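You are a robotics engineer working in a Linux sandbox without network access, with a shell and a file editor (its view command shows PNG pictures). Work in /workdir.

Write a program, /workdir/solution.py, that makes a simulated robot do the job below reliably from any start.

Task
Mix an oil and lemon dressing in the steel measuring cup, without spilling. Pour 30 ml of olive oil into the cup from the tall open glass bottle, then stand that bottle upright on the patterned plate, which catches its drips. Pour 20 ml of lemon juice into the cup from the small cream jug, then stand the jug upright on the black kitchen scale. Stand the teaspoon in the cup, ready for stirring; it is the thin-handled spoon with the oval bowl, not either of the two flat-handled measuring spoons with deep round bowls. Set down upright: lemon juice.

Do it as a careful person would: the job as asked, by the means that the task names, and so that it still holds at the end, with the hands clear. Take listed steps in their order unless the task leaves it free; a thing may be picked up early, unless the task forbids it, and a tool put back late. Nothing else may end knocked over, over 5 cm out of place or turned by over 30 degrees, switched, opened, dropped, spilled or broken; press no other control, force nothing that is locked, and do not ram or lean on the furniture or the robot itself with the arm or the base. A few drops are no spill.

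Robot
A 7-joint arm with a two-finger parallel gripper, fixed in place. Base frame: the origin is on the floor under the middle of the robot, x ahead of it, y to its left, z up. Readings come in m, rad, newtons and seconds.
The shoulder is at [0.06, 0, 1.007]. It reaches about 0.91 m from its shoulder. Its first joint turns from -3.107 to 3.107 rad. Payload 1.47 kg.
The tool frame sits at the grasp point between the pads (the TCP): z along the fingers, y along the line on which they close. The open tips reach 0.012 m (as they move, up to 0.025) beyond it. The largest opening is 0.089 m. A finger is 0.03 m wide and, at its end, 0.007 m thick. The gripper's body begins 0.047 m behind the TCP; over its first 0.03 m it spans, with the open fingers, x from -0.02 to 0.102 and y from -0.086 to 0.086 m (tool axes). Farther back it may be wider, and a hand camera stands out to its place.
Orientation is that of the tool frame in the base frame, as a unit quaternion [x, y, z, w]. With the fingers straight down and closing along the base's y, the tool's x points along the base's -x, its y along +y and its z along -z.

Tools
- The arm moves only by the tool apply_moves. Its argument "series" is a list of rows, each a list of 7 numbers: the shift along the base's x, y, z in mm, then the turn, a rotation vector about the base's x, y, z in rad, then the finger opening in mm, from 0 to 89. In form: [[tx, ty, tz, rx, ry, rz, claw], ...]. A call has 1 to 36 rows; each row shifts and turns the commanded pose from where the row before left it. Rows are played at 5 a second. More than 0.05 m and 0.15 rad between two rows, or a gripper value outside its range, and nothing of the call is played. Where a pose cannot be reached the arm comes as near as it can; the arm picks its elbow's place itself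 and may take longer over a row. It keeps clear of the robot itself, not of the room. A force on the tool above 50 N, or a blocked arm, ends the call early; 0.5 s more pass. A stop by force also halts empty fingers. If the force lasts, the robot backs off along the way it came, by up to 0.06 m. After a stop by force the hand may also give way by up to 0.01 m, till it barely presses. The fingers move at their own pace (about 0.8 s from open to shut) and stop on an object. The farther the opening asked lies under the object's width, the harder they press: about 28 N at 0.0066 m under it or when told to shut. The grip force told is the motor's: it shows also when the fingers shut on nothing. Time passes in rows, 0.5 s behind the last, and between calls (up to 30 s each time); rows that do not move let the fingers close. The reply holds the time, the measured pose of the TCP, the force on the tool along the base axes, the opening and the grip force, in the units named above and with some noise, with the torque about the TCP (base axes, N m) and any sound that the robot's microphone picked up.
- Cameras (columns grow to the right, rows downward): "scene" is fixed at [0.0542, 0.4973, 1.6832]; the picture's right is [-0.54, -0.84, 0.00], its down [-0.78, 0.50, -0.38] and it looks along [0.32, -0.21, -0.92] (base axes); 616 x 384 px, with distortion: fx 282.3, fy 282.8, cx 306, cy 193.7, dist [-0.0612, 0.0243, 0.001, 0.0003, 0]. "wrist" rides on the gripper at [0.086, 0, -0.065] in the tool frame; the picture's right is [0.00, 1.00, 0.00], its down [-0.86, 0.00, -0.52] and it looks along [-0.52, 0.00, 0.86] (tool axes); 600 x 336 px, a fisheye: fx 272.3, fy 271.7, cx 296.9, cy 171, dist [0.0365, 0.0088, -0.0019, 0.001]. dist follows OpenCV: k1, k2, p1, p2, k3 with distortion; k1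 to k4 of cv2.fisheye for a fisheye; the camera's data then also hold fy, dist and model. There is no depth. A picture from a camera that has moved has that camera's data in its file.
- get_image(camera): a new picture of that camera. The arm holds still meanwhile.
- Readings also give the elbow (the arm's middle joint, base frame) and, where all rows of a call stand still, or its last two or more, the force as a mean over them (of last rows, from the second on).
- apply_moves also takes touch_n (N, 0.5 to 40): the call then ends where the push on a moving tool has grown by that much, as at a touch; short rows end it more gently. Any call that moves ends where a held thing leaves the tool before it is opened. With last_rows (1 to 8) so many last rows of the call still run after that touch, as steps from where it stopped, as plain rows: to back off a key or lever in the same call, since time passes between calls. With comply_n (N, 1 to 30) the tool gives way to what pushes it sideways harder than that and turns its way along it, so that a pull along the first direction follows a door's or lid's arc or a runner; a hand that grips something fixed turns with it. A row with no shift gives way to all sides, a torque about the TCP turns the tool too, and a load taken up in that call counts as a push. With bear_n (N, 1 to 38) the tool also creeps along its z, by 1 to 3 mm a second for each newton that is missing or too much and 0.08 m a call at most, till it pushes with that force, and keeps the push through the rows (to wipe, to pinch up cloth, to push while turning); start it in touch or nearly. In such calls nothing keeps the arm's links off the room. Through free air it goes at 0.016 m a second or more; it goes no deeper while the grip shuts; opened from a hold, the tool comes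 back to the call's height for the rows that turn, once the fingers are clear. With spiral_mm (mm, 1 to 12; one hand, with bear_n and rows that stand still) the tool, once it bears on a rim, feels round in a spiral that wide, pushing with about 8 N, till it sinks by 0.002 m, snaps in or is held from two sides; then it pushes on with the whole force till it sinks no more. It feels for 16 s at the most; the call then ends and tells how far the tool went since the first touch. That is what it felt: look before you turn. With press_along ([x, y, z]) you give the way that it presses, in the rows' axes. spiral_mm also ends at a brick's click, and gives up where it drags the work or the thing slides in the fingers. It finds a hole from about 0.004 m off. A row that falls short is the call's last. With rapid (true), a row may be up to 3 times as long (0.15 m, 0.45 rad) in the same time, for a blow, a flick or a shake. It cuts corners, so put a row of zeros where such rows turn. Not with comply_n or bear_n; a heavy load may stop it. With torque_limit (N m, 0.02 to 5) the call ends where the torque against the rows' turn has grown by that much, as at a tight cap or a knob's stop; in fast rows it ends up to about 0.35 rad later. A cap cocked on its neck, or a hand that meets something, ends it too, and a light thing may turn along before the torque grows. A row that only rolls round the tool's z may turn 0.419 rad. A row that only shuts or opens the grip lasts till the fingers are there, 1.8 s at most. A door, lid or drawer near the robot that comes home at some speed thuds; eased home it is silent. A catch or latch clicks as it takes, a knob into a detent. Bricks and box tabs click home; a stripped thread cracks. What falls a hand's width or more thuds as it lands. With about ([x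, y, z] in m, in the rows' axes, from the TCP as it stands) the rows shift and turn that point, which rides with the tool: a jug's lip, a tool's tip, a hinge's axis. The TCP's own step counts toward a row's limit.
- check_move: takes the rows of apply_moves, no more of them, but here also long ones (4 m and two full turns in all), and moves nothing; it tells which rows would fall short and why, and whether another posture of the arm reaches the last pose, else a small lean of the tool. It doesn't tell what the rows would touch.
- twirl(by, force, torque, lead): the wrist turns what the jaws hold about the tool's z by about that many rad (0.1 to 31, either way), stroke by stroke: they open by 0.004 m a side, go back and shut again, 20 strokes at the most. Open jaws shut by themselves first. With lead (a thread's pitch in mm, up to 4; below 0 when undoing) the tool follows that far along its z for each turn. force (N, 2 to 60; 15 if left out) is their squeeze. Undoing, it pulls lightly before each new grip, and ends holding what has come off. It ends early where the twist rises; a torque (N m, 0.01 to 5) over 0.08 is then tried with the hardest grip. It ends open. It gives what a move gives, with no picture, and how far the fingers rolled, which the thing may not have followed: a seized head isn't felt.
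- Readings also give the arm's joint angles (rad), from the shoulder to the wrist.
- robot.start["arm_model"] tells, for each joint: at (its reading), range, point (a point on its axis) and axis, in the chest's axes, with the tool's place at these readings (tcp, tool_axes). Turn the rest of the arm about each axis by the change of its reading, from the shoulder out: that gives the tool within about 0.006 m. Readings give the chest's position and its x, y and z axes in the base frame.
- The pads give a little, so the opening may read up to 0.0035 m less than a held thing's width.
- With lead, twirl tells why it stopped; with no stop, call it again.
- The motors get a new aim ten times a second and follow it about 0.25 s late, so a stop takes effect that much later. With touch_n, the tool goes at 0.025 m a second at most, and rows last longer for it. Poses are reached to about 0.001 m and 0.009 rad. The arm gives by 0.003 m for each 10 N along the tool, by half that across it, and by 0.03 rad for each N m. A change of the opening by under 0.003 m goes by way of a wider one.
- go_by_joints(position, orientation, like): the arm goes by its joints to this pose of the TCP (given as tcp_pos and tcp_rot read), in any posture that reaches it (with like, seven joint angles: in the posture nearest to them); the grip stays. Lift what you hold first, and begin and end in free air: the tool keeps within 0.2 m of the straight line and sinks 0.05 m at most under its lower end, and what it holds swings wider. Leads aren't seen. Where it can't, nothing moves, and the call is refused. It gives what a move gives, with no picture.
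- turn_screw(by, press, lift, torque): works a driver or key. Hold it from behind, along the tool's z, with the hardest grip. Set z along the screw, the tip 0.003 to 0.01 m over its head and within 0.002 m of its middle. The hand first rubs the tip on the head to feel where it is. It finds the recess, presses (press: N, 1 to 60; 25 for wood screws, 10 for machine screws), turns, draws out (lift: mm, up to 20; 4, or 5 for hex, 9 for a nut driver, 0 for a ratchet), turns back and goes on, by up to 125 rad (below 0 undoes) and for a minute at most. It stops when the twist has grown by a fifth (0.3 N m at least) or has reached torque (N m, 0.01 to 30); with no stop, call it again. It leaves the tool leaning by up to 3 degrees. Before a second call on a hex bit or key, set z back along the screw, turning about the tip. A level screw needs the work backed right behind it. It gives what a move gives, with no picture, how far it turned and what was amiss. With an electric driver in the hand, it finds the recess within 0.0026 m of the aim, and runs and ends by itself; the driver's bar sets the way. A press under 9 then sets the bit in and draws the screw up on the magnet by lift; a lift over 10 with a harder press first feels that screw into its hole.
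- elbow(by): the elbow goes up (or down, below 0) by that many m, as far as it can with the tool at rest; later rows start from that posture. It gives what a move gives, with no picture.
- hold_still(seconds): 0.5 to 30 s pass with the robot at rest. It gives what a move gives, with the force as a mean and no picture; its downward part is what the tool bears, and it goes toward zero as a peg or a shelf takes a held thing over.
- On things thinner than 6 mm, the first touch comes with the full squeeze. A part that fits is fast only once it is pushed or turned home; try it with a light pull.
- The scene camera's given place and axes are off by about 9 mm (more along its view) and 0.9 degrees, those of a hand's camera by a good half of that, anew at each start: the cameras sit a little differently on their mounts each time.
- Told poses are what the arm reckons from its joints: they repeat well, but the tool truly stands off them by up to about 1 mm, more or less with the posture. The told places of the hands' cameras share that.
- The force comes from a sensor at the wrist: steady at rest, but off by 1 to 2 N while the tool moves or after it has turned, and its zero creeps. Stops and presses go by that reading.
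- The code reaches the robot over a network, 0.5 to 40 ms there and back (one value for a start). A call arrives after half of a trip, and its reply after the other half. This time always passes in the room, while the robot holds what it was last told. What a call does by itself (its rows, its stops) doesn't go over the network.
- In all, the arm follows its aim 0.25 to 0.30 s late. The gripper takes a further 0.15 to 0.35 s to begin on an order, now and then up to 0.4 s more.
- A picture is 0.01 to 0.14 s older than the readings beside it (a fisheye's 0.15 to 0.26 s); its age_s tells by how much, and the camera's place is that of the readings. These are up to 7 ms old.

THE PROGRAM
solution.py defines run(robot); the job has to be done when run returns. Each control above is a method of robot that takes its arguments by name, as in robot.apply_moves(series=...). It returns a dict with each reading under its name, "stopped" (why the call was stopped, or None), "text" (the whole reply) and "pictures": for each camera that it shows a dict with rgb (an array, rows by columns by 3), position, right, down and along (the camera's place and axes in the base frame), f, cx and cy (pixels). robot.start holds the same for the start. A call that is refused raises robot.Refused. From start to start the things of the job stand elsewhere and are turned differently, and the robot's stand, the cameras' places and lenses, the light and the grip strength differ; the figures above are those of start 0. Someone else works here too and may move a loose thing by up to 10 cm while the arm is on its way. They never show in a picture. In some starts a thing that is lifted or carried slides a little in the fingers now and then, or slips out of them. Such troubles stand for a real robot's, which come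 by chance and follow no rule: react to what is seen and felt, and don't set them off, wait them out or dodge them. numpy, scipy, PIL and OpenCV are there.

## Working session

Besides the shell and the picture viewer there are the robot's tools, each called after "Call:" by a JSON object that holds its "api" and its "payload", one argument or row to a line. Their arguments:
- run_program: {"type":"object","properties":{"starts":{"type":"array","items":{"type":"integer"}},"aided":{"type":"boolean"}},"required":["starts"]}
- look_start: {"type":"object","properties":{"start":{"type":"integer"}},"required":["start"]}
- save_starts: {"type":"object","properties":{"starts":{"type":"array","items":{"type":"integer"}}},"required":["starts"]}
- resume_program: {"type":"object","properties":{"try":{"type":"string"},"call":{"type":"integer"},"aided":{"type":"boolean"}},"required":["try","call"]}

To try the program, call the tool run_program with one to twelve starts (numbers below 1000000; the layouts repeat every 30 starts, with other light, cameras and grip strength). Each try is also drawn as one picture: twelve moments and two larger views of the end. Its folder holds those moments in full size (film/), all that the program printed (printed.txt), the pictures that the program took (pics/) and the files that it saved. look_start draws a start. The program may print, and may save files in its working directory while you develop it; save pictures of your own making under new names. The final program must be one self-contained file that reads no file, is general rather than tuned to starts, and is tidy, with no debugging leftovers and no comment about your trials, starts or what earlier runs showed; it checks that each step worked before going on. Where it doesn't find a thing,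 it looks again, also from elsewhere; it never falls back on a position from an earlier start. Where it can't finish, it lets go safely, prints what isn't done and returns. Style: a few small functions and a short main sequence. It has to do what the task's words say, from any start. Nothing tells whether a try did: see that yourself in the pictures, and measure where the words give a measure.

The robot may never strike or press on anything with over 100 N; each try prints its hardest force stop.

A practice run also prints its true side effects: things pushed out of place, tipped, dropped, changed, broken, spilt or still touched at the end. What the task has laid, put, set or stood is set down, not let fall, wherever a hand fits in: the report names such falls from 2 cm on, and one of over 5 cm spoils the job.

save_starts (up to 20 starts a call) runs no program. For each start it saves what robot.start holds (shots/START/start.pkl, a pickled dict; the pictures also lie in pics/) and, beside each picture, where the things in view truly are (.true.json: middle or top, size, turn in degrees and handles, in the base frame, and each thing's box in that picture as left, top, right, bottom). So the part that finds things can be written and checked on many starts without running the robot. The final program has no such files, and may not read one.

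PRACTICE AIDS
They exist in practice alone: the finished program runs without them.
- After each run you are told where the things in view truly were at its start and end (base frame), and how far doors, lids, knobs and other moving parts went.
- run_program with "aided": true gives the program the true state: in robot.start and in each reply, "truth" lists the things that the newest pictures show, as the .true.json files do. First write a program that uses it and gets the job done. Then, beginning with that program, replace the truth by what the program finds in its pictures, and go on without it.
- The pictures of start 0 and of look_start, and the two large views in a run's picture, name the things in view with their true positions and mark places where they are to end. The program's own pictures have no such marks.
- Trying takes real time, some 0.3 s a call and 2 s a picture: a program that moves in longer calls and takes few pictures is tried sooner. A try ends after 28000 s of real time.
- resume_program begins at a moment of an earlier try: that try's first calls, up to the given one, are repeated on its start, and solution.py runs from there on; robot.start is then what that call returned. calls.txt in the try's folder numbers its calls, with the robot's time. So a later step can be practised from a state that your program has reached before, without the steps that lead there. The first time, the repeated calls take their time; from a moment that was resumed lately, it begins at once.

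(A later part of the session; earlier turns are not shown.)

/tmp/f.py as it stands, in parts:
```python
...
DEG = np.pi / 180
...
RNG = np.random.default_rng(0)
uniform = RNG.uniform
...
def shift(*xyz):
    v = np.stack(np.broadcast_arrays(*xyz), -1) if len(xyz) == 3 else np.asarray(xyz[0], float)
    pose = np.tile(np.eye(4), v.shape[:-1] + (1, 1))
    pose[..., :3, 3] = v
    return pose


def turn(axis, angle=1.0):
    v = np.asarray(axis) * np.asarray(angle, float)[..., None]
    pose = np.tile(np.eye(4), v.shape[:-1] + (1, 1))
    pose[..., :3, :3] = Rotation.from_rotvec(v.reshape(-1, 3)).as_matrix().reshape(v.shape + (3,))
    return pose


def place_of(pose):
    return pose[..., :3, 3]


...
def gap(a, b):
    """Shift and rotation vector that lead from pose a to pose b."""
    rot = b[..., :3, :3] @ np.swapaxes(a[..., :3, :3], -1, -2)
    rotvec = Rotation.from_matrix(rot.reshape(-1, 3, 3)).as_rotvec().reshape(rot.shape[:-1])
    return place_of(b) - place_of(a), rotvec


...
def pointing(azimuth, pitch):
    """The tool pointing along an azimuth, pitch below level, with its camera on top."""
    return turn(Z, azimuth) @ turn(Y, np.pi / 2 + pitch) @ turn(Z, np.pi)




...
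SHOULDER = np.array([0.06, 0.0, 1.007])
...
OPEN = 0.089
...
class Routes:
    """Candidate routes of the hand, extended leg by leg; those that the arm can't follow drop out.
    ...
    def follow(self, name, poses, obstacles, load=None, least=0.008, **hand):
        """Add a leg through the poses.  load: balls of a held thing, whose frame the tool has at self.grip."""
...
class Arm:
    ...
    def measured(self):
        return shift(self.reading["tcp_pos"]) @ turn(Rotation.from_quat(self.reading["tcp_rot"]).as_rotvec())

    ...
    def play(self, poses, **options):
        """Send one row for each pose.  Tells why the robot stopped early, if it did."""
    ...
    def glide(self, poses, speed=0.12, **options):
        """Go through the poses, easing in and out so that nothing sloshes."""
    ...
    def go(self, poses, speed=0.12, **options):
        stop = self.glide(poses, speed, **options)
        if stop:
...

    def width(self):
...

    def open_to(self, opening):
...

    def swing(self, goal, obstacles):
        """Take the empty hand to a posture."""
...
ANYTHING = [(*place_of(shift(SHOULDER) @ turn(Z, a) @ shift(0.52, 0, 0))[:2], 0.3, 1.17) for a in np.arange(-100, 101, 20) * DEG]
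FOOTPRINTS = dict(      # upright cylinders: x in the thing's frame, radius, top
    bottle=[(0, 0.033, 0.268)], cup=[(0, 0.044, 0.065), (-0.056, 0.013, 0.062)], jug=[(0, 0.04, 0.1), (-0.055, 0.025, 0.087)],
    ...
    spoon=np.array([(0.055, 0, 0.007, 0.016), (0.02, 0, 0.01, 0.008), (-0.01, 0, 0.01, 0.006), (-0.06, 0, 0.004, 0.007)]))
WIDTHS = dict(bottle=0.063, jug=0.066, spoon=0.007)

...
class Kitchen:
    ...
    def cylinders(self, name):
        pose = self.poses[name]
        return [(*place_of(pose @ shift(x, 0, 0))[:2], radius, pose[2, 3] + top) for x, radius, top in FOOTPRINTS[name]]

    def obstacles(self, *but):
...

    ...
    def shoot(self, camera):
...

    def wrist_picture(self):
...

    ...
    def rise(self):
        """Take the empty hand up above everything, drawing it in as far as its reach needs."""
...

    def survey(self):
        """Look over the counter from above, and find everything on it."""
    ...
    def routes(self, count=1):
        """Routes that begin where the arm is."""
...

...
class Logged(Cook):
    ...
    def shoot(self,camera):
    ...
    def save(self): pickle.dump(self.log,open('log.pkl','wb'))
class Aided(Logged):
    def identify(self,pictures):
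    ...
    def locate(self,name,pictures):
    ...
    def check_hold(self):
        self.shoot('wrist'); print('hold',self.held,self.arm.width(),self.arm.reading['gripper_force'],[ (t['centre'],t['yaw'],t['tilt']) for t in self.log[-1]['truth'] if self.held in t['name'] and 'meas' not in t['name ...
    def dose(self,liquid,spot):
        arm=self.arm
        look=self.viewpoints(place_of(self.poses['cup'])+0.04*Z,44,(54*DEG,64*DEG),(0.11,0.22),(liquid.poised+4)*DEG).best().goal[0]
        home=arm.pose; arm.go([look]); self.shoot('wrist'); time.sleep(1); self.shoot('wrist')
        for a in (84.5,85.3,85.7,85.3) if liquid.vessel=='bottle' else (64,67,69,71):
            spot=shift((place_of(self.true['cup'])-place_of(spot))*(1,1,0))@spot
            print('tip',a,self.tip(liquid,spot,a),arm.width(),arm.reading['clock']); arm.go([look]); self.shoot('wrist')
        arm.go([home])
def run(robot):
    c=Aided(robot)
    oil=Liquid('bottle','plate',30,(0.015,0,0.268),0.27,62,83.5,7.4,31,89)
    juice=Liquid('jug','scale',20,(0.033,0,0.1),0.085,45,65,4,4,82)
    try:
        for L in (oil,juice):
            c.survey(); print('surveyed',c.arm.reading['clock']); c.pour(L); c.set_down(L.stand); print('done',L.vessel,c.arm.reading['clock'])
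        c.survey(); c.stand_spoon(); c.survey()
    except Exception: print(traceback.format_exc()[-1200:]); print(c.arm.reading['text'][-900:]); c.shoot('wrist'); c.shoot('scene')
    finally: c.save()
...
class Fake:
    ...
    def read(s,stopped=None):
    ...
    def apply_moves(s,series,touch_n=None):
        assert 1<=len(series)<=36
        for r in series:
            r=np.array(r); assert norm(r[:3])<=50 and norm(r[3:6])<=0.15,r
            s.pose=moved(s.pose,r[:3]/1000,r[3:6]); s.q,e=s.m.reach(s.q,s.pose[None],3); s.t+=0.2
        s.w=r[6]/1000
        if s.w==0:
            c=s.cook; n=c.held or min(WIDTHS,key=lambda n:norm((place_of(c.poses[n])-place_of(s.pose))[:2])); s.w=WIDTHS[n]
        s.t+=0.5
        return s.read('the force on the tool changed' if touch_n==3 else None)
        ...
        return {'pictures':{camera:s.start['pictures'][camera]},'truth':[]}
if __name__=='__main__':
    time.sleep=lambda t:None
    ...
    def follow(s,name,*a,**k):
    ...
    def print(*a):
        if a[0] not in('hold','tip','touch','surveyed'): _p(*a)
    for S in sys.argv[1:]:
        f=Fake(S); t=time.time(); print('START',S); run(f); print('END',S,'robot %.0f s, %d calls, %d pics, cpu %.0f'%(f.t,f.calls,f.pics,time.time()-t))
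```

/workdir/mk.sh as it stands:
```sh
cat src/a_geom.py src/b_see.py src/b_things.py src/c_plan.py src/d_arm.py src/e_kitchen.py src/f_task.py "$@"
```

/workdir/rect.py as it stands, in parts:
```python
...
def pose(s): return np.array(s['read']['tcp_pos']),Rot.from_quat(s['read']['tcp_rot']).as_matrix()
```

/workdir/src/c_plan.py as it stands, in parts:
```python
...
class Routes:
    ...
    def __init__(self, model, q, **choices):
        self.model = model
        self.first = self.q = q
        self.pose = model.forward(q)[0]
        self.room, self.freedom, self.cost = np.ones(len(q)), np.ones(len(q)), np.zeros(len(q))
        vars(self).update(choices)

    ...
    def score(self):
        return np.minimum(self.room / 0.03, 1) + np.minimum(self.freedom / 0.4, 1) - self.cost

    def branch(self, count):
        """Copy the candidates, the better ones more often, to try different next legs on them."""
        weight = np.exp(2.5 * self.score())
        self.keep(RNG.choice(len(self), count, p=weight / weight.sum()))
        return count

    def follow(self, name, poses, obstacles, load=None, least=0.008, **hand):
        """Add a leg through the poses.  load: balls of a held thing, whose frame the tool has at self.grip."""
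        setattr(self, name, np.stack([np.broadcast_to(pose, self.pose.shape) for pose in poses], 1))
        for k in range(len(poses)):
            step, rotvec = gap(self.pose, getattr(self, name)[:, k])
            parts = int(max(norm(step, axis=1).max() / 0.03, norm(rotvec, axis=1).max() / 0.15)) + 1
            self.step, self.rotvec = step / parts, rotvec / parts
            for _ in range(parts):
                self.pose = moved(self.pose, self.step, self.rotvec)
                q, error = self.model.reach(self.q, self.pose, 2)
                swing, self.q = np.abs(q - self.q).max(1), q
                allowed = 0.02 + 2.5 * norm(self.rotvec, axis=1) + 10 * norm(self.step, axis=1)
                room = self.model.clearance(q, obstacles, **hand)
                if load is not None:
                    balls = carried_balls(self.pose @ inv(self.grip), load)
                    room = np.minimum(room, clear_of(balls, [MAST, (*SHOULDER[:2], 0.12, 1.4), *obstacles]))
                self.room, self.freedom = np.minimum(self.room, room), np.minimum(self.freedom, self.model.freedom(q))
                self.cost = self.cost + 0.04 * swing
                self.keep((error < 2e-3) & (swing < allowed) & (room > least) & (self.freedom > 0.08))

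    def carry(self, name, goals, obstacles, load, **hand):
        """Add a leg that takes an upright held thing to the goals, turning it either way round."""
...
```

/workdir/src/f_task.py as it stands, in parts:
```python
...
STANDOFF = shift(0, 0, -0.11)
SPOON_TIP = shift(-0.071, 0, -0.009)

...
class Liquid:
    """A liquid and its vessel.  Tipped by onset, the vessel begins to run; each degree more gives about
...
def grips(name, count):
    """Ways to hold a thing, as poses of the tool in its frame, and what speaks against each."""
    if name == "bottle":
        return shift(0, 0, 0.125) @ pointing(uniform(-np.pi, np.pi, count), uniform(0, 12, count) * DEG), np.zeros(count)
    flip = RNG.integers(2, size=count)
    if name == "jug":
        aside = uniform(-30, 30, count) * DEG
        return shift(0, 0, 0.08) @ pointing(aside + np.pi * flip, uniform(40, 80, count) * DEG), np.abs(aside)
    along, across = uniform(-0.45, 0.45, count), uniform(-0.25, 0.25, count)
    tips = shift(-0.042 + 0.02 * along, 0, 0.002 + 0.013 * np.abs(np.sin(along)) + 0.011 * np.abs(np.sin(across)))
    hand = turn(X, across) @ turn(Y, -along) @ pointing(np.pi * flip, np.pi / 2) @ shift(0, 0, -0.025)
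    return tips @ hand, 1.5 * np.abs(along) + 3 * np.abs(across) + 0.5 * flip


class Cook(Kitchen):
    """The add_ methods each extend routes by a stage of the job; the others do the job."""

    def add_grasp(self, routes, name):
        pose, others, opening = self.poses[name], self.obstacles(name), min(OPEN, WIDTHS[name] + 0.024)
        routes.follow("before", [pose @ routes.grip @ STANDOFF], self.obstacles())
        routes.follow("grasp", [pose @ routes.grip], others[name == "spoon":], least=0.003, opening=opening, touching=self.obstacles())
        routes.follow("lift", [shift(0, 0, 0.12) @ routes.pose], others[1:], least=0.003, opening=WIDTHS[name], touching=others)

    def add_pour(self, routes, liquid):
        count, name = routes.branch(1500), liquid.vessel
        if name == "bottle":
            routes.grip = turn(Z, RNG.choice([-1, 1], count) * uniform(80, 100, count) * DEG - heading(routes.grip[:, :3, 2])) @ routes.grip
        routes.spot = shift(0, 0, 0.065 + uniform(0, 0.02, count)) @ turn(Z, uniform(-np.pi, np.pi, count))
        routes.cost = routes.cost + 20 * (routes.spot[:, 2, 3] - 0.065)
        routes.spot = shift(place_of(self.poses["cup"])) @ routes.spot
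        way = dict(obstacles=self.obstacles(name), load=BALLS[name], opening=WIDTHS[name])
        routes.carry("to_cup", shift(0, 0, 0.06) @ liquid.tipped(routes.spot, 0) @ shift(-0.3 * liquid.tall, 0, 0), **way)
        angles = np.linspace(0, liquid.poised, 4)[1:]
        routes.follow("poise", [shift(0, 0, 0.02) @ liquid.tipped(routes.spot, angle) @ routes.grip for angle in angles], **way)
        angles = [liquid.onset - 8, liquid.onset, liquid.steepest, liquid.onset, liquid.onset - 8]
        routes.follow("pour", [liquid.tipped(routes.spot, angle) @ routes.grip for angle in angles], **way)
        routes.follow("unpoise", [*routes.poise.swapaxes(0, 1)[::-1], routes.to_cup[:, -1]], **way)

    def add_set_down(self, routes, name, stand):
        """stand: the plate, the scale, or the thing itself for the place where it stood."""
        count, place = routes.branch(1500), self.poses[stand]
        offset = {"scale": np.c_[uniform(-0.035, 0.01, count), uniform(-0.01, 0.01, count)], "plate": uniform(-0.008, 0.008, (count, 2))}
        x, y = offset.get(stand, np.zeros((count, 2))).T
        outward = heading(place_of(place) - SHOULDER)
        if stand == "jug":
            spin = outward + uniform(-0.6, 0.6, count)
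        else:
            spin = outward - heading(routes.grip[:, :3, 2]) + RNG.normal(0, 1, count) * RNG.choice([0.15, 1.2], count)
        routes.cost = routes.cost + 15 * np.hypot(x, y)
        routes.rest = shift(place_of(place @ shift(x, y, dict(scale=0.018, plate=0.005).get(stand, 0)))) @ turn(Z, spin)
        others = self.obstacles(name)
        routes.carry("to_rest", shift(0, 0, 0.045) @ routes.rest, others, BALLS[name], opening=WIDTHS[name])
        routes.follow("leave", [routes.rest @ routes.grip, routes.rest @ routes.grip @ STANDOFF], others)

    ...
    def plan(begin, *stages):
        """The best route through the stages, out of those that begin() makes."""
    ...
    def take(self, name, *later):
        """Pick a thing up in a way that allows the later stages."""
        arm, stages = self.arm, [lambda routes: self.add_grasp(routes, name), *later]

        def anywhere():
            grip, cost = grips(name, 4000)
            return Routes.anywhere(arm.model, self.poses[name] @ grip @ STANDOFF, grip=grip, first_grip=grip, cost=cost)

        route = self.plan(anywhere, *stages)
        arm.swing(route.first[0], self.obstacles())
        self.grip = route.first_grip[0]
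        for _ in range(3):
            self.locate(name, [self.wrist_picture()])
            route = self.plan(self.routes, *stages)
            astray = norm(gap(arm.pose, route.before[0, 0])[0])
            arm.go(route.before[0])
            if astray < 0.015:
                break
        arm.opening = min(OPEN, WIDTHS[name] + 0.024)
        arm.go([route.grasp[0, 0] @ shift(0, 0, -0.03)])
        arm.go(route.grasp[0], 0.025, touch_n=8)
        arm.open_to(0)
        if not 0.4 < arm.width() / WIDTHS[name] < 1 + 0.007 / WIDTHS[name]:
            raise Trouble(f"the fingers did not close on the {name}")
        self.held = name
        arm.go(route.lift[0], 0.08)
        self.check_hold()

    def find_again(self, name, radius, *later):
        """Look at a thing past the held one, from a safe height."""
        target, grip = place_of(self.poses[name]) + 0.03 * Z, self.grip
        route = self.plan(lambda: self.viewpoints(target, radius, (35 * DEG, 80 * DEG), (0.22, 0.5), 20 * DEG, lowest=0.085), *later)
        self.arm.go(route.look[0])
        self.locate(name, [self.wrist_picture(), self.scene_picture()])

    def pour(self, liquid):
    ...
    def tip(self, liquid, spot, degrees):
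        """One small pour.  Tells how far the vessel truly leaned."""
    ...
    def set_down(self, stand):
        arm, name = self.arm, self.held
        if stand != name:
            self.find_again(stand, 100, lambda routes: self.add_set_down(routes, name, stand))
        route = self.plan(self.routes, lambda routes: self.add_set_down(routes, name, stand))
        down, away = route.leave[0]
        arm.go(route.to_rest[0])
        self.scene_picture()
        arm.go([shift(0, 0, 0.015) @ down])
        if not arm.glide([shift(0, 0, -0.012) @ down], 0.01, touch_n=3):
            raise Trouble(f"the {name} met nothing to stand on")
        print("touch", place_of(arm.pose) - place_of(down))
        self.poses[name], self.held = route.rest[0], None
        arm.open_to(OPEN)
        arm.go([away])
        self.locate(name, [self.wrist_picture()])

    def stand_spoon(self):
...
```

View /workdir/v/s.png

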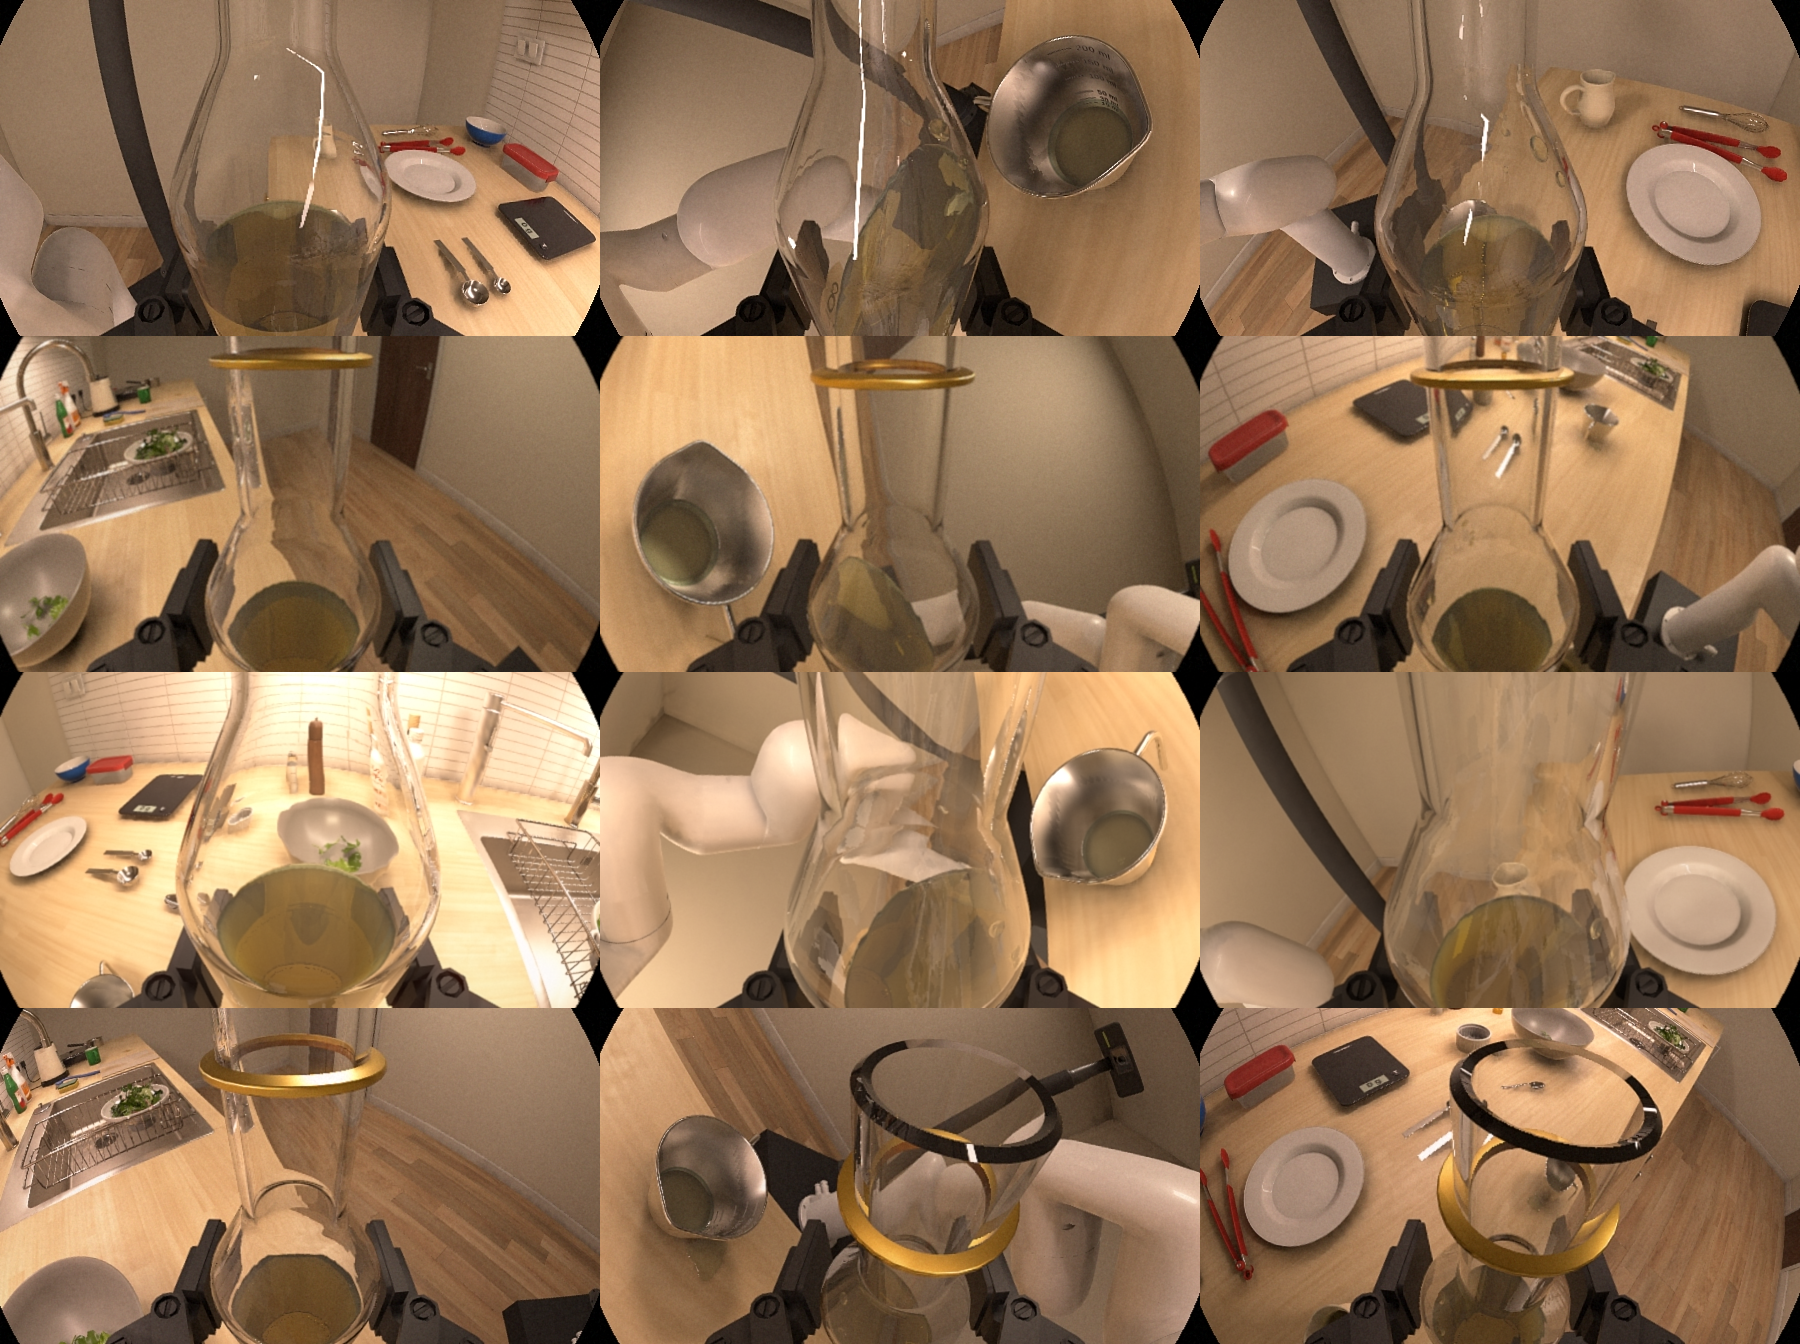

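```bash
cd /workdir; python3 - <<'E'
s=open('src/e_kitchen.py').read()
old=s[s.index('FOOTPRINTS ='):s.index('BALLS =')]
new='''FOOTPRINTS = dict(      # upright cylinders: x and y in the thing's frame, radius, top
    bottle=[(0, 0, 0.033, 0.268)], cup=[(0, 0, 0.044, 0.065), (-0.056, 0, 0.013, 0.062)],
    jug=[(0, 0, 0.04, 0.1), (-0.048, 0, 0.012, 0.092), (-0.066, 0, 0.012, 0.088)], plate=[(0, 0, 0.115, 0.021)],
    scale=[(x, y, 0.052, 0.02) for x in (-0.082, -0.018, 0.046) for y in (-0.04, 0.04)],
    spoon=[], salt=[(0, 0, 0.044, 0.046)], bowl=[(0, 0, 0.123, 0.095)])
'''
s=s.replace(old,new)
s=s.replace("shift(x, 0, 0))[:2], radius, pose[2, 3] + top) for x, radius, top in","shift(x, y, 0))[:2], radius, pose[2, 3] + top) for x, y, radius, top in")
s=s.replace("jug=0.066, spoon=0.007","jug=0.012, spoon=0.007")
open('src/e_kitchen.py','w').write(s)
s=open('src/f_task.py').read()
old=s[s.index('    if name == "jug":\n        aside'):s.index('class Cook')]
new='''    if name == "jug":
        pitch = uniform(15, 100, count) * (1 - flip) + uniform(65, 105, count) * flip
        return shift(-0.066, 0, 0.079) @ pointing(np.pi * flip, pitch * DEG), 0.5 * flip
    along = uniform(-0.4, 0.4, count)
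    tips = shift(-0.028 + 0.02 * along, 0, 0.0015 + 0.013 * np.abs(np.sin(along)))
    return tips @ turn(Y, -along) @ pointing(np.pi * flip, np.pi / 2) @ shift(0, 0, -0.025), 2.5 * np.abs(along) + 0.5 * flip


'''
s=s.replace(old,new)
s=s.replace("shift(0, 0, 0.125) @ pointing","shift(0, 0, 0.12) @ pointing")
s=s.replace('''        arm.go([shift(0, 0, 0.015) @ down])
''','''        arm.go([shift(0, 0, 0.03) @ down])
''')
s=s.replace('''        arm.open_to(OPEN)
        arm.go([away])
''','''        arm.open_to(min(OPEN, WIDTHS[name] + 0.03))
        arm.go([away])
        arm.open_to(OPEN)
''')
s=s.replace("routes.rest @ routes.grip @ STANDOFF], others)","routes.rest @ routes.grip @ STANDOFF], others, opening=min(OPEN, WIDTHS[name] + 0.03))")
s=s.replace('''        arm.go([route.grasp[0, 0] @ shift(0, 0, -0.03)])
''','''        arm.go([route.grasp[0, 0] @ shift(0, 0, -0.07)])
        self.wrist_picture()
        arm.go([route.grasp[0, 0] @ shift(0, 0, -0.035)])
        self.wrist_picture()
''')
s=s.replace('''        self.held = name
''','''        self.held = name
        self.wrist_picture()
''')
open('src/f_task.py','w').write(s)
s=open('dev/e5.py').read()
s=s[:s.index('def run(')]+'''def run(robot):
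    c=Aided(robot)
    juice=Liquid('jug','scale',20,(0.033,0,0.1),0.085,45,65,4,4,82)
    try:
        c.survey(); c.pour(juice); c.set_down('scale'); print('done',c.arm.reading['clock'])
        c.rise(); c.identify(0); c.stand_spoon(); c.rise(); c.shoot('wrist')
    except Exception: print(traceback.format_exc()[-400:]); print(c.arm.reading['text'][-200:]); c.shoot('wrist'); c.shoot('scene')
    finally: c.save()
'''
s=s.replace("(64,67,69,71)","(66,69,72,75)").replace("self.shoot('wrist'); time.sleep(1); self.shoot('wrist')","self.shoot('wrist')")
s=s.replace("print('tip',a,self.tip(liquid,spot,a),arm.width(),arm.reading['clock']);","self.log[-1]['leaned']=self.tip(liquid,spot,a);")
s=s[:s.index("; print('hold'")]+"\n"+s[s.index("    def dose"):]
open('dev/e6.py','w').write(s)
s=open('dev/fake.py').read()
s=s.replace("n=c.held or min(WIDTHS,key=lambda n:norm((place_of(c.poses[n])-place_of(s.pose))[:2]))","n=c.held or min(WIDTHS,key=lambda n:norm((place_of(c.poses[n])-place_of(s.pose@inv(c.grip)))))")
open('dev/fake.py','w').write(s)
E
sh mk.sh dev/log.py dev/e6.py dev/fake.py > /tmp/f.py
(OMP_NUM_THREADS=1 python3 /tmp/f.py 3 4 5 7 9 10 > /tmp/fa.txt 2>&1 &) ; OMP_NUM_THREADS=1 timeout 570 python3 /tmp/f.py 13 15 22 27 1 0 > /tmp/fb.txt 2>&1; sleep 15; cat /tmp/fa.txt /tmp/fb.txt | grep -v "^done"| grep -v "^ *~\|^$" | cut -c1-350 | grep -v "File\|self\.\|routes\.\|raise"; sh mk.sh dev/log.py dev/e6.py > solution.py
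```

```text
START 3
   plan 4.0s room 0.018 free 0.47 cost 0.53 tool z [ 0.53  0.   -0.85] x [0.8 0.  0.5]
   plan 2.7s room 0.007 free 0.95 cost 0.12 tool z [-0.  0. -1.] x [ 1.  0. -0.]
END 3 robot 135 s, 69 calls, 33 pics, cpu 24
START 4
   plan 3.2s room 0.026 free 0.59 cost 0.68 tool z [ 0.32  0.   -0.95] x [0.9 0.  0.3]
   plan 1.8s room 0.010 free 0.34 cost 0.74 tool z [-0.24  0.   -0.97] x [ 1.   0.  -0.2]
END 4 robot 138 s, 71 calls, 33 pics, cpu 23
START 5
   plan 5.3s room 0.021 free 0.44 cost 0.51 tool z [ 0.7   0.   -0.72] x [0.7 0.  0.7]
   plan 1.9s room 0.012 free 0.34 cost 1.64 tool z [-0.39  0.   -0.92] x [-0.9  0.   0.4]
END 5 robot 133 s, 68 calls, 33 pics, cpu 29
START 7
   plan 5.6s room 0.024 free 0.52 cost 0.59 tool z [ 0.63  0.   -0.78] x [0.8 0.  0.6]
   PLAN FAIL take [('poise', 129), ('pour', 129), ('unpoise', 123), ('to_rest', 1500), ('leave', 785), ('look', 363), ('look', 700), ('to_rest', 1500), ('leave', 564), ('to_rest', 1500), ('leave', 492), ('up', 60)]
/tmp/f.py", line 791, in stand_spoon
    try: r=pl(*a)
Trouble: the arm has no clear way
END 7 robot 99 s, 50 calls, 24 pics, cpu 19
START 9
   plan 4.5s room 0.027 free 0.51 cost 0.70 tool z [ 0.64  0.   -0.77] x [0.8 0.  0.6]
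   plan 4.0s room 0.007 free 0.78 cost 0.11 tool z [ 0.01  0.   -1.  ] x [1. 0. 0.]
END 9 robot 133 s, 67 calls, 33 pics, cpu 32
START 10
   plan 5.2s room 0.023 free 0.67 cost 0.56 tool z [ 0.72  0.   -0.69] x [0.7 0.  0.7]
   PLAN FAIL take [('look', 700), ('to_rest', 1500), ('leave', 632), ('to_rest', 1500), ('leave', 657), ('up', 60), ('before', 165), ('grasp', 165), ('before', 179), ('grasp', 179), ('before', 160), ('grasp', 160)]
/tmp/f.py", line 791, in stand_spoon
    try: r=pl(*a)
Trouble: the arm has no clear way
END 10 robot 101 s, 51 calls, 24 pics, cpu 20
START 13
   PLAN FAIL take [('poise', 985), ('pour', 790), ('unpoise', 329), ('to_rest', 1500), ('before', 1202), ('grasp', 1190), ('lift', 1164), ('to_cup', 1500), ('poise', 1037), ('pour', 820), ('unpoise', 334), ('to_rest', 1500)]
   plan 1.8s room 0.028 free 0.59 cost 0.12 tool z [-0.16  0.   -0.99] x [ 1.   0.  -0.2]
   plan 4.0s room 0.024 free 0.43 cost 0.62 tool z [ 0.95  0.   -0.31] x [0.3 0.  1. ]
   plan 2.5s room 0.007 free 0.44 cost 0.16 tool z [ 0.01  0.   -1.  ] x [1. 0. 0.]
END 13 robot 163 s, 84 calls, 40 pics, cpu 37
START 15
   plan 2.8s room 0.016 free 0.42 cost 0.81 tool z [ 0.4   0.   -0.92] x [0.9 0.  0.4]
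   plan 1.8s room 0.008 free 0.40 cost 0.85 tool z [ 0.29  0.   -0.96] x [1.  0.  0.3]
END 15 robot 135 s, 68 calls, 33 pics, cpu 20
START 22
   plan 5.7s room 0.019 free 0.42 cost 0.51 tool z [ 0.29  0.   -0.96] x [1.  0.  0.3]
   plan 3.4s room 0.009 free 0.41 cost 0.51 tool z [-0.15  0.   -0.99] x [ 1.   0.  -0.2]
END 22 robot 137 s, 70 calls, 33 pics, cpu 28
START 27
   plan 5.0s room 0.012 free 0.35 cost 0.36 tool z [ 0.13  0.   -0.99] x [1.  0.  0.1]
   PLAN FAIL take [('poise', 457), ('pour', 457), ('unpoise', 291), ('to_rest', 1500), ('leave', 700), ('look', 128), ('look', 700), ('to_rest', 1500), ('leave', 419), ('to_rest', 1500), ('leave', 482), ('up', 60)]
/tmp/f.py", line 791, in stand_spoon
    try: r=pl(*a)
Trouble: the arm has no clear way
END 27 robot 102 s, 52 calls, 24 pics, cpu 20
START 1
   plan 4.3s room 0.026 free 0.39 cost 0.75 tool z [ 0.06  0.   -1.  ] x [1.  0.  0.1]
   plan 3.7s room 0.007 free 0.90 cost 0.11 tool z [-0.  0. -1.] x [ 1.  0. -0.]
END 1 robot 131 s, 66 calls, 33 pics, cpu 32
START 0
   plan 4.1s room 0.027 free 0.60 cost 0.76 tool z [ 0.39  0.   -0.92] x [0.9 0.  0.4]
   plan 1.9s room 0.007 free 0.63 cost 0.23 tool z [-0.01  0.   -1.  ] x [ 1.  0. -0.]
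END 0 robot 138 s, 69 calls, 33 pics, cpu 24
```

```bash
cd /workdir; python3 - <<'E'
s=open('src/f_task.py').read()
old=s[s.index('    along = uniform(-0.4'):s.index('class Cook')]
new='''    along, across = RNG.normal(0, 0.2, (2, count)).clip(-0.4, 0.4)
    tips = shift(-0.026 + 0.02 * along, 0, 0.0005 + 0.015 * (np.abs(np.sin(along)) + np.abs(np.sin(across))))
    hand = turn(X, across) @ turn(Y, -along) @ pointing(np.pi * flip, np.pi / 2) @ shift(0, 0, -0.025)
    return tips @ hand, 2.5 * np.abs(along) + 5 * np.abs(across) + 0.5 * flip


'''
s=s.replace(old,new)
old=s[s.index('    def add_grasp'):s.index('    def add_pour')]
new='''    def add_grasp(self, routes, name):
        others, goal = self.obstacles(name), self.poses[name] @ routes.grip
        routes.follow("before", [shift(routes.inward) @ goal @ STANDOFF], self.obstacles())
        goal, close = self.poses[name] @ routes.grip, dict(least=0.003, opening=OPENINGS[name], touching=self.obstacles())
        routes.follow("grasp", [goal @ NEAR[name], goal], others[name == "spoon":], **close)
        routes.follow("lift", [shift(0.03 * Z) @ routes.pose, shift(0.12 * Z + routes.inward) @ routes.pose], others[1:], **close)

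'''
s=s.replace(old,new)
s=s.replace('''SPOON_TIP =''','''NEAR = dict(bottle=shift(0, 0, -0.05), jug=shift(0, 0, -0.04), spoon=shift(0, 0, -0.025))
OPENINGS = dict(bottle=OPEN, jug=0.036, spoon=0.018)
SPOON_TIP =''')
old=s[s.index('        def anywhere():'):s.index('        arm.open_to(0)')]
new='''        def anywhere():
            grip, cost = grips(name, 4000)
            inward = (SHOULDER - place_of(self.poses[name])) * (1, 1, 0) * uniform(0, 0.13 * (name == "spoon"), (4000, 1))
            poses = shift(inward) @ self.poses[name] @ grip @ STANDOFF
            return Routes.anywhere(arm.model, poses, grip=grip, first_grip=grip, inward=inward, cost=cost + 3 * norm(inward, axis=1))

        def from_here():
            routes = self.routes()
            routes.inward = route.inward
            return routes

        route = self.plan(anywhere, *stages)
        arm.swing(route.first[0], self.obstacles())
        self.grip = route.first_grip[0]
        for _ in range(3):
            self.locate(name, [self.wrist_picture()])
            route = self.plan(from_here, *stages)
            astray = norm(gap(arm.pose, route.before[0, 0])[0])
            arm.go(route.before[0])
            if astray < 0.015:
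                break
        arm.opening = OPENINGS[name]
        arm.go([route.grasp[0, 0]])
        self.wrist_picture()
        if name == "spoon":
            arm.go([route.grasp[0, 1] @ shift(0, 0, -0.008)], 0.04)
            print("touch", arm.glide([route.grasp[0, 1] @ shift(0, 0, 0.004)], 0.006, touch_n=2.5), place_of(arm.measured()) - place_of(route.grasp[0, 1]), arm.reading["ft_force"])
            arm.play([shift(0, 0, 0.0005) @ arm.pose])
        else:
            arm.go([route.grasp[0, 1]], 0.025, touch_n=8)
'''
s=s.replace(old,new)
s=s.replace("min(OPEN, WIDTHS[name] + 0.03)","OPENINGS[name]")
open('src/f_task.py','w').write(s)
E
cat > /tmp/sp.py <<'E'
S0=open('/tmp/f.py').read()
exec(S0[:S0.index("    for S in sys.argv[1:]:")].replace("__name__=='__main__'","True"))
for S in [s for s in range(30) if s!=28][int(sys.argv[1])::2]:
    f=Fake(S); c=Aided(f); c.identify(0); c.poses['bottle']=c.true['bottle']=c.poses['plate']; c.poses['jug']=c.true['jug']=c.poses['scale']@shift(-0.01,0,0.018)
    print('START',S,'%.3f'%norm((place_of(c.poses['spoon']@shift(-.026,0,0))-SHOULDER)[:2]),'salt' in c.true)
    try: c.stand_spoon()
    except Trouble as e: print(e)
E
sh mk.sh dev/log.py dev/e6.py dev/fake.py > /tmp/f.py
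(OMP_NUM_THREADS=1 python3 /tmp/sp.py 0 > /tmp/fa.txt 2>&1 &) ; OMP_NUM_THREADS=1 timeout 570 python3 /tmp/sp.py 1 > /tmp/fb.txt 2>&1; sleep 15; cat /tmp/fa.txt /tmp/fb.txt | cut -c1-250 | paste - - 
```

```text
START 0 0.603 False	   plan 3.3s room 0.005 free 0.62 cost 0.22 tool z [ 0.02 -0.01 -1.  ] x [1. 0. 0.]
START 2 0.649 False	   plan 3.1s room 0.005 free 0.43 cost 0.24 tool z [ 0.02  0.   -1.  ] x [ 1. -0.  0.]
START 4 0.674 False	   plan 2.7s room 0.005 free 0.39 cost 0.41 tool z [-0.01  0.01 -1.  ] x [ 1.  0. -0.]
START 6 0.614 False	   plan 3.2s room 0.005 free 0.47 cost 0.25 tool z [ 0.04 -0.   -1.  ] x [1. 0. 0.]
START 8 0.517 False	   plan 3.7s room 0.005 free 0.88 cost 0.25 tool z [ 0.03  0.01 -1.  ] x [ 1. -0.  0.]
START 10 0.747 False	   plan 2.2s room 0.005 free 0.39 cost 1.42 tool z [ 0.38 -0.03 -0.92] x [0.9 0.  0.4]
START 12 0.680 False	   plan 3.0s room 0.005 free 0.40 cost 0.45 tool z [-0.03  0.02 -1.  ] x [ 1.  0. -0.]
START 14 0.577 False	   plan 4.0s room 0.005 free 0.94 cost 0.20 tool z [ 0. -0. -1.] x [1. 0. 0.]
START 16 0.697 False	   plan 2.6s room 0.006 free 0.46 cost 0.74 tool z [-0.14 -0.03 -0.99] x [ 1.  -0.  -0.1]
START 18 0.553 False	   plan 3.8s room 0.005 free 0.40 cost 0.31 tool z [ 0.06  0.   -1.  ] x [ 1.  -0.   0.1]
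START 20 0.525 False	   plan 3.9s room 0.005 free 0.92 cost 0.18 tool z [ 0.01  0.   -1.  ] x [ 1. -0.  0.]
START 22 0.669 False	   plan 2.5s room 0.005 free 0.38 cost 0.37 tool z [-0.04  0.01 -1.  ] x [ 1.  0. -0.]
START 24 0.606 False	   plan 4.0s room 0.005 free 0.42 cost 0.23 tool z [-0.02  0.   -1.  ] x [ 1.  0. -0.]
START 26 0.675 False	   plan 2.9s room 0.005 free 0.35 cost 0.44 tool z [-0.02 -0.01 -1.  ] x [ 1. -0. -0.]
START 29 0.574 True	   plan 3.9s room 0.005 free 0.74 cost 0.21 tool z [ 0.01 -0.01 -1.  ] x [1. 0. 0.]
START 1 0.517 False	   plan 3.7s room 0.005 free 0.63 cost 0.17 tool z [-0.01 -0.   -1.  ] x [ 1. -0. -0.]
START 3 0.516 False	   plan 3.7s room 0.005 free 1.00 cost 0.21 tool z [-0.   -0.01 -1.  ] x [ 1. -0. -0.]
START 5 0.749 False	   plan 2.2s room 0.007 free 0.21 cost 1.04 tool z [-0.26 -0.02 -0.97] x [ 1.  -0.  -0.3]
START 7 0.664 False	   plan 2.8s room 0.005 free 0.44 cost 0.33 tool z [ 0.   -0.01 -1.  ] x [1. 0. 0.]
START 9 0.518 False	   plan 3.7s room 0.005 free 0.85 cost 0.21 tool z [-0.01  0.01 -1.  ] x [ 1.  0. -0.]
START 11 0.631 False	   plan 3.1s room 0.005 free 0.44 cost 0.27 tool z [-0.01 -0.02 -1.  ] x [ 1. -0. -0.]
START 13 0.628 False	   plan 3.7s room 0.005 free 0.48 cost 0.22 tool z [-0.03  0.   -1.  ] x [ 1.  0. -0.]
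START 15 0.708 False	   plan 2.4s room 0.005 free 0.36 cost 0.65 tool z [ 0.14 -0.   -0.99] x [1.  0.  0.1]
START 17 0.607 False	   plan 3.6s room 0.005 free 0.49 cost 0.25 tool z [ 0.   -0.02 -1.  ] x [1. 0. 0.]
START 19 0.441 False	   plan 4.0s room 0.005 free 0.70 cost 0.24 tool z [-0.02  0.01 -1.  ] x [ 1.  0. -0.]
START 21 0.661 False	   plan 3.0s room 0.005 free 0.45 cost 0.31 tool z [ 0.04  0.   -1.  ] x [ 1. -0.  0.]
START 23 0.580 False	   plan 3.2s room 0.005 free 0.79 cost 0.25 tool z [ 0.02 -0.01 -1.  ] x [1. 0. 0.]
START 25 0.548 False	   plan 3.6s room 0.005 free 0.50 cost 0.28 tool z [-0.03 -0.01 -1.  ] x [ 1. -0. -0.]
START 27 0.672 False	   plan 3.3s room 0.005 free 0.42 cost 0.37 tool z [ 0.01  0.01 -1.  ] x [ 1. -0.  0.]
```

```bash
cd /workdir; python3 - <<'E'
s=open('src/c_plan.py').read()
s=s.replace("self.room, self.freedom, self.cost = np.ones(len(q)), np.ones(len(q)), np.zeros(len(q))","self.freedom, self.cost = np.ones(len(q)), np.zeros(len(q))")
s=s.replace("return np.minimum(self.room / 0.03, 1) + np.minimum(self.freedom / 0.4, 1) - self.cost","return np.minimum(self.freedom / 0.4, 1) - self.cost")
s=s.replace("weight = np.exp(2.5 * self.score())","weight = np.exp(2.5 * (self.score() - self.score().max()))")
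s=s.replace('''        for k in range(len(poses)):
            step, rotvec = gap(self.pose, getattr''','''        self.room = np.full(len(self), 0.03)
        for k in range(len(poses)):
            step, rotvec = gap(self.pose, getattr''')
s=s.replace('''(self.freedom > 0.08))
''','''(self.freedom > 0.08))
        self.cost = self.cost + 20 * (0.03 - self.room)
''')
open('src/c_plan.py','w').write(s)
E
sh mk.sh dev/log.py dev/e6.py dev/fake.py > /tmp/f.py
(OMP_NUM_THREADS=1 python3 /tmp/f.py 3 4 5 7 9 10 > /tmp/fa.txt 2>&1 &) ; OMP_NUM_THREADS=1 timeout 570 python3 /tmp/f.py 13 15 22 27 1 0 > /tmp/fb.txt 2>&1; sleep 15; cat /tmp/fa.txt /tmp/fb.txt | grep -v "^done"| grep -v "^ *~\|^$" | cut -c1-350 | grep -v "File\|self\.\|routes\.\|raise"; sh mk.sh dev/log.py dev/e6.py > solution.py
```

```text
START 3
   plan 4.2s room 0.030 free 0.41 cost 0.86 tool z [ 0.61  0.   -0.79] x [0.8 0.  0.6]
   plan 3.6s room 0.003 free 0.59 cost 0.73 tool z [-0.02 -0.   -1.  ] x [ 1. -0. -0.]
END 3 robot 133 s, 67 calls, 31 pics, cpu 28
START 4
   plan 4.4s room 0.030 free 0.44 cost 0.78 tool z [ 0.27  0.   -0.96] x [1.  0.  0.3]
   plan 2.5s room 0.005 free 0.38 cost 0.90 tool z [-0.06 -0.01 -1.  ] x [ 1.  -0.  -0.1]
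END 4 robot 132 s, 69 calls, 31 pics, cpu 27
START 5
   plan 4.4s room 0.030 free 0.42 cost 0.78 tool z [ 0.59  0.   -0.81] x [0.8 0.  0.6]
   plan 2.4s room 0.008 free 0.38 cost 1.90 tool z [-0.29 -0.   -0.96] x [-1.   0.   0.3]
END 5 robot 141 s, 73 calls, 31 pics, cpu 30
START 7
   plan 4.9s room 0.030 free 0.51 cost 0.74 tool z [ 0.54  0.   -0.84] x [0.8 0.  0.5]
   plan 3.0s room 0.005 free 0.45 cost 0.81 tool z [ 0.02  0.01 -1.  ] x [ 1. -0.  0.]
END 7 robot 132 s, 68 calls, 31 pics, cpu 30
START 9
   plan 5.1s room 0.030 free 0.67 cost 0.74 tool z [ 0.74  0.   -0.67] x [0.7 0.  0.7]
   plan 3.8s room 0.005 free 0.84 cost 0.69 tool z [ 0.02  0.01 -1.  ] x [ 1. -0.  0.]
END 9 robot 136 s, 68 calls, 31 pics, cpu 31
START 10
   plan 4.9s room 0.030 free 0.74 cost 0.72 tool z [ 0.77  0.   -0.64] x [0.6 0.  0.8]
   plan 2.3s room 0.004 free 0.40 cost 2.55 tool z [ 0.12 -0.27 -0.96] x [1.  0.  0.1]
END 10 robot 135 s, 68 calls, 31 pics, cpu 29
START 13
   PLAN FAIL take [('poise', 997), ('pour', 795), ('unpoise', 332), ('to_rest', 1500), ('before', 1235), ('grasp', 1215), ('lift', 1199), ('to_cup', 1500), ('poise', 1027), ('pour', 818), ('unpoise', 301), ('to_rest', 1500)]
   plan 2.1s room 0.030 free 0.55 cost 0.16 tool z [-0.13  0.   -0.99] x [ 1.   0.  -0.1]
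   plan 4.8s room 0.030 free 0.50 cost 0.79 tool z [ 0.44  0.   -0.9 ] x [0.9 0.  0.4]
   plan 3.4s room 0.005 free 0.43 cost 0.82 tool z [-0.   -0.01 -1.  ] x [ 1. -0. -0.]
END 13 robot 162 s, 80 calls, 37 pics, cpu 46
START 15
   plan 7.2s room 0.030 free 0.29 cost 0.94 tool z [ 0.39  0.   -0.92] x [0.9 0.  0.4]
   plan 2.4s room 0.005 free 0.46 cost 1.64 tool z [ 0.17 -0.01 -0.99] x [1.  0.  0.2]
END 15 robot 137 s, 68 calls, 31 pics, cpu 26
START 22
   plan 4.7s room 0.030 free 0.31 cost 0.78 tool z [ 0.23  0.   -0.97] x [1.  0.  0.2]
   plan 2.9s room 0.006 free 0.48 cost 0.94 tool z [-0.08  0.   -1.  ] x [ 1.   0.  -0.1]
END 22 robot 143 s, 70 calls, 31 pics, cpu 30
START 27
   plan 4.7s room 0.030 free 0.37 cost 1.56 tool z [ 0.16 -0.   -0.99] x [-1.  -0.  -0.2]
   plan 3.0s room 0.005 free 0.43 cost 1.65 tool z [-0.01  0.03 -1.  ] x [ 1.  0. -0.]
END 27 robot 144 s, 69 calls, 31 pics, cpu 31
START 1
   plan 4.6s room 0.030 free 0.37 cost 0.74 tool z [ 0.06  0.   -1.  ] x [1.  0.  0.1]
   plan 3.7s room 0.005 free 0.92 cost 0.77 tool z [-0.05 -0.01 -1.  ] x [ 1. -0. -0.]
END 1 robot 128 s, 66 calls, 31 pics, cpu 32
START 0
   plan 4.3s room 0.030 free 0.50 cost 0.81 tool z [ 0.54  0.   -0.84] x [0.8 0.  0.5]
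   plan 2.4s room 0.005 free 0.52 cost 1.06 tool z [ 0.11 -0.   -0.99] x [1.  0.  0.1]
END 0 robot 143 s, 72 calls, 31 pics, cpu 26
```

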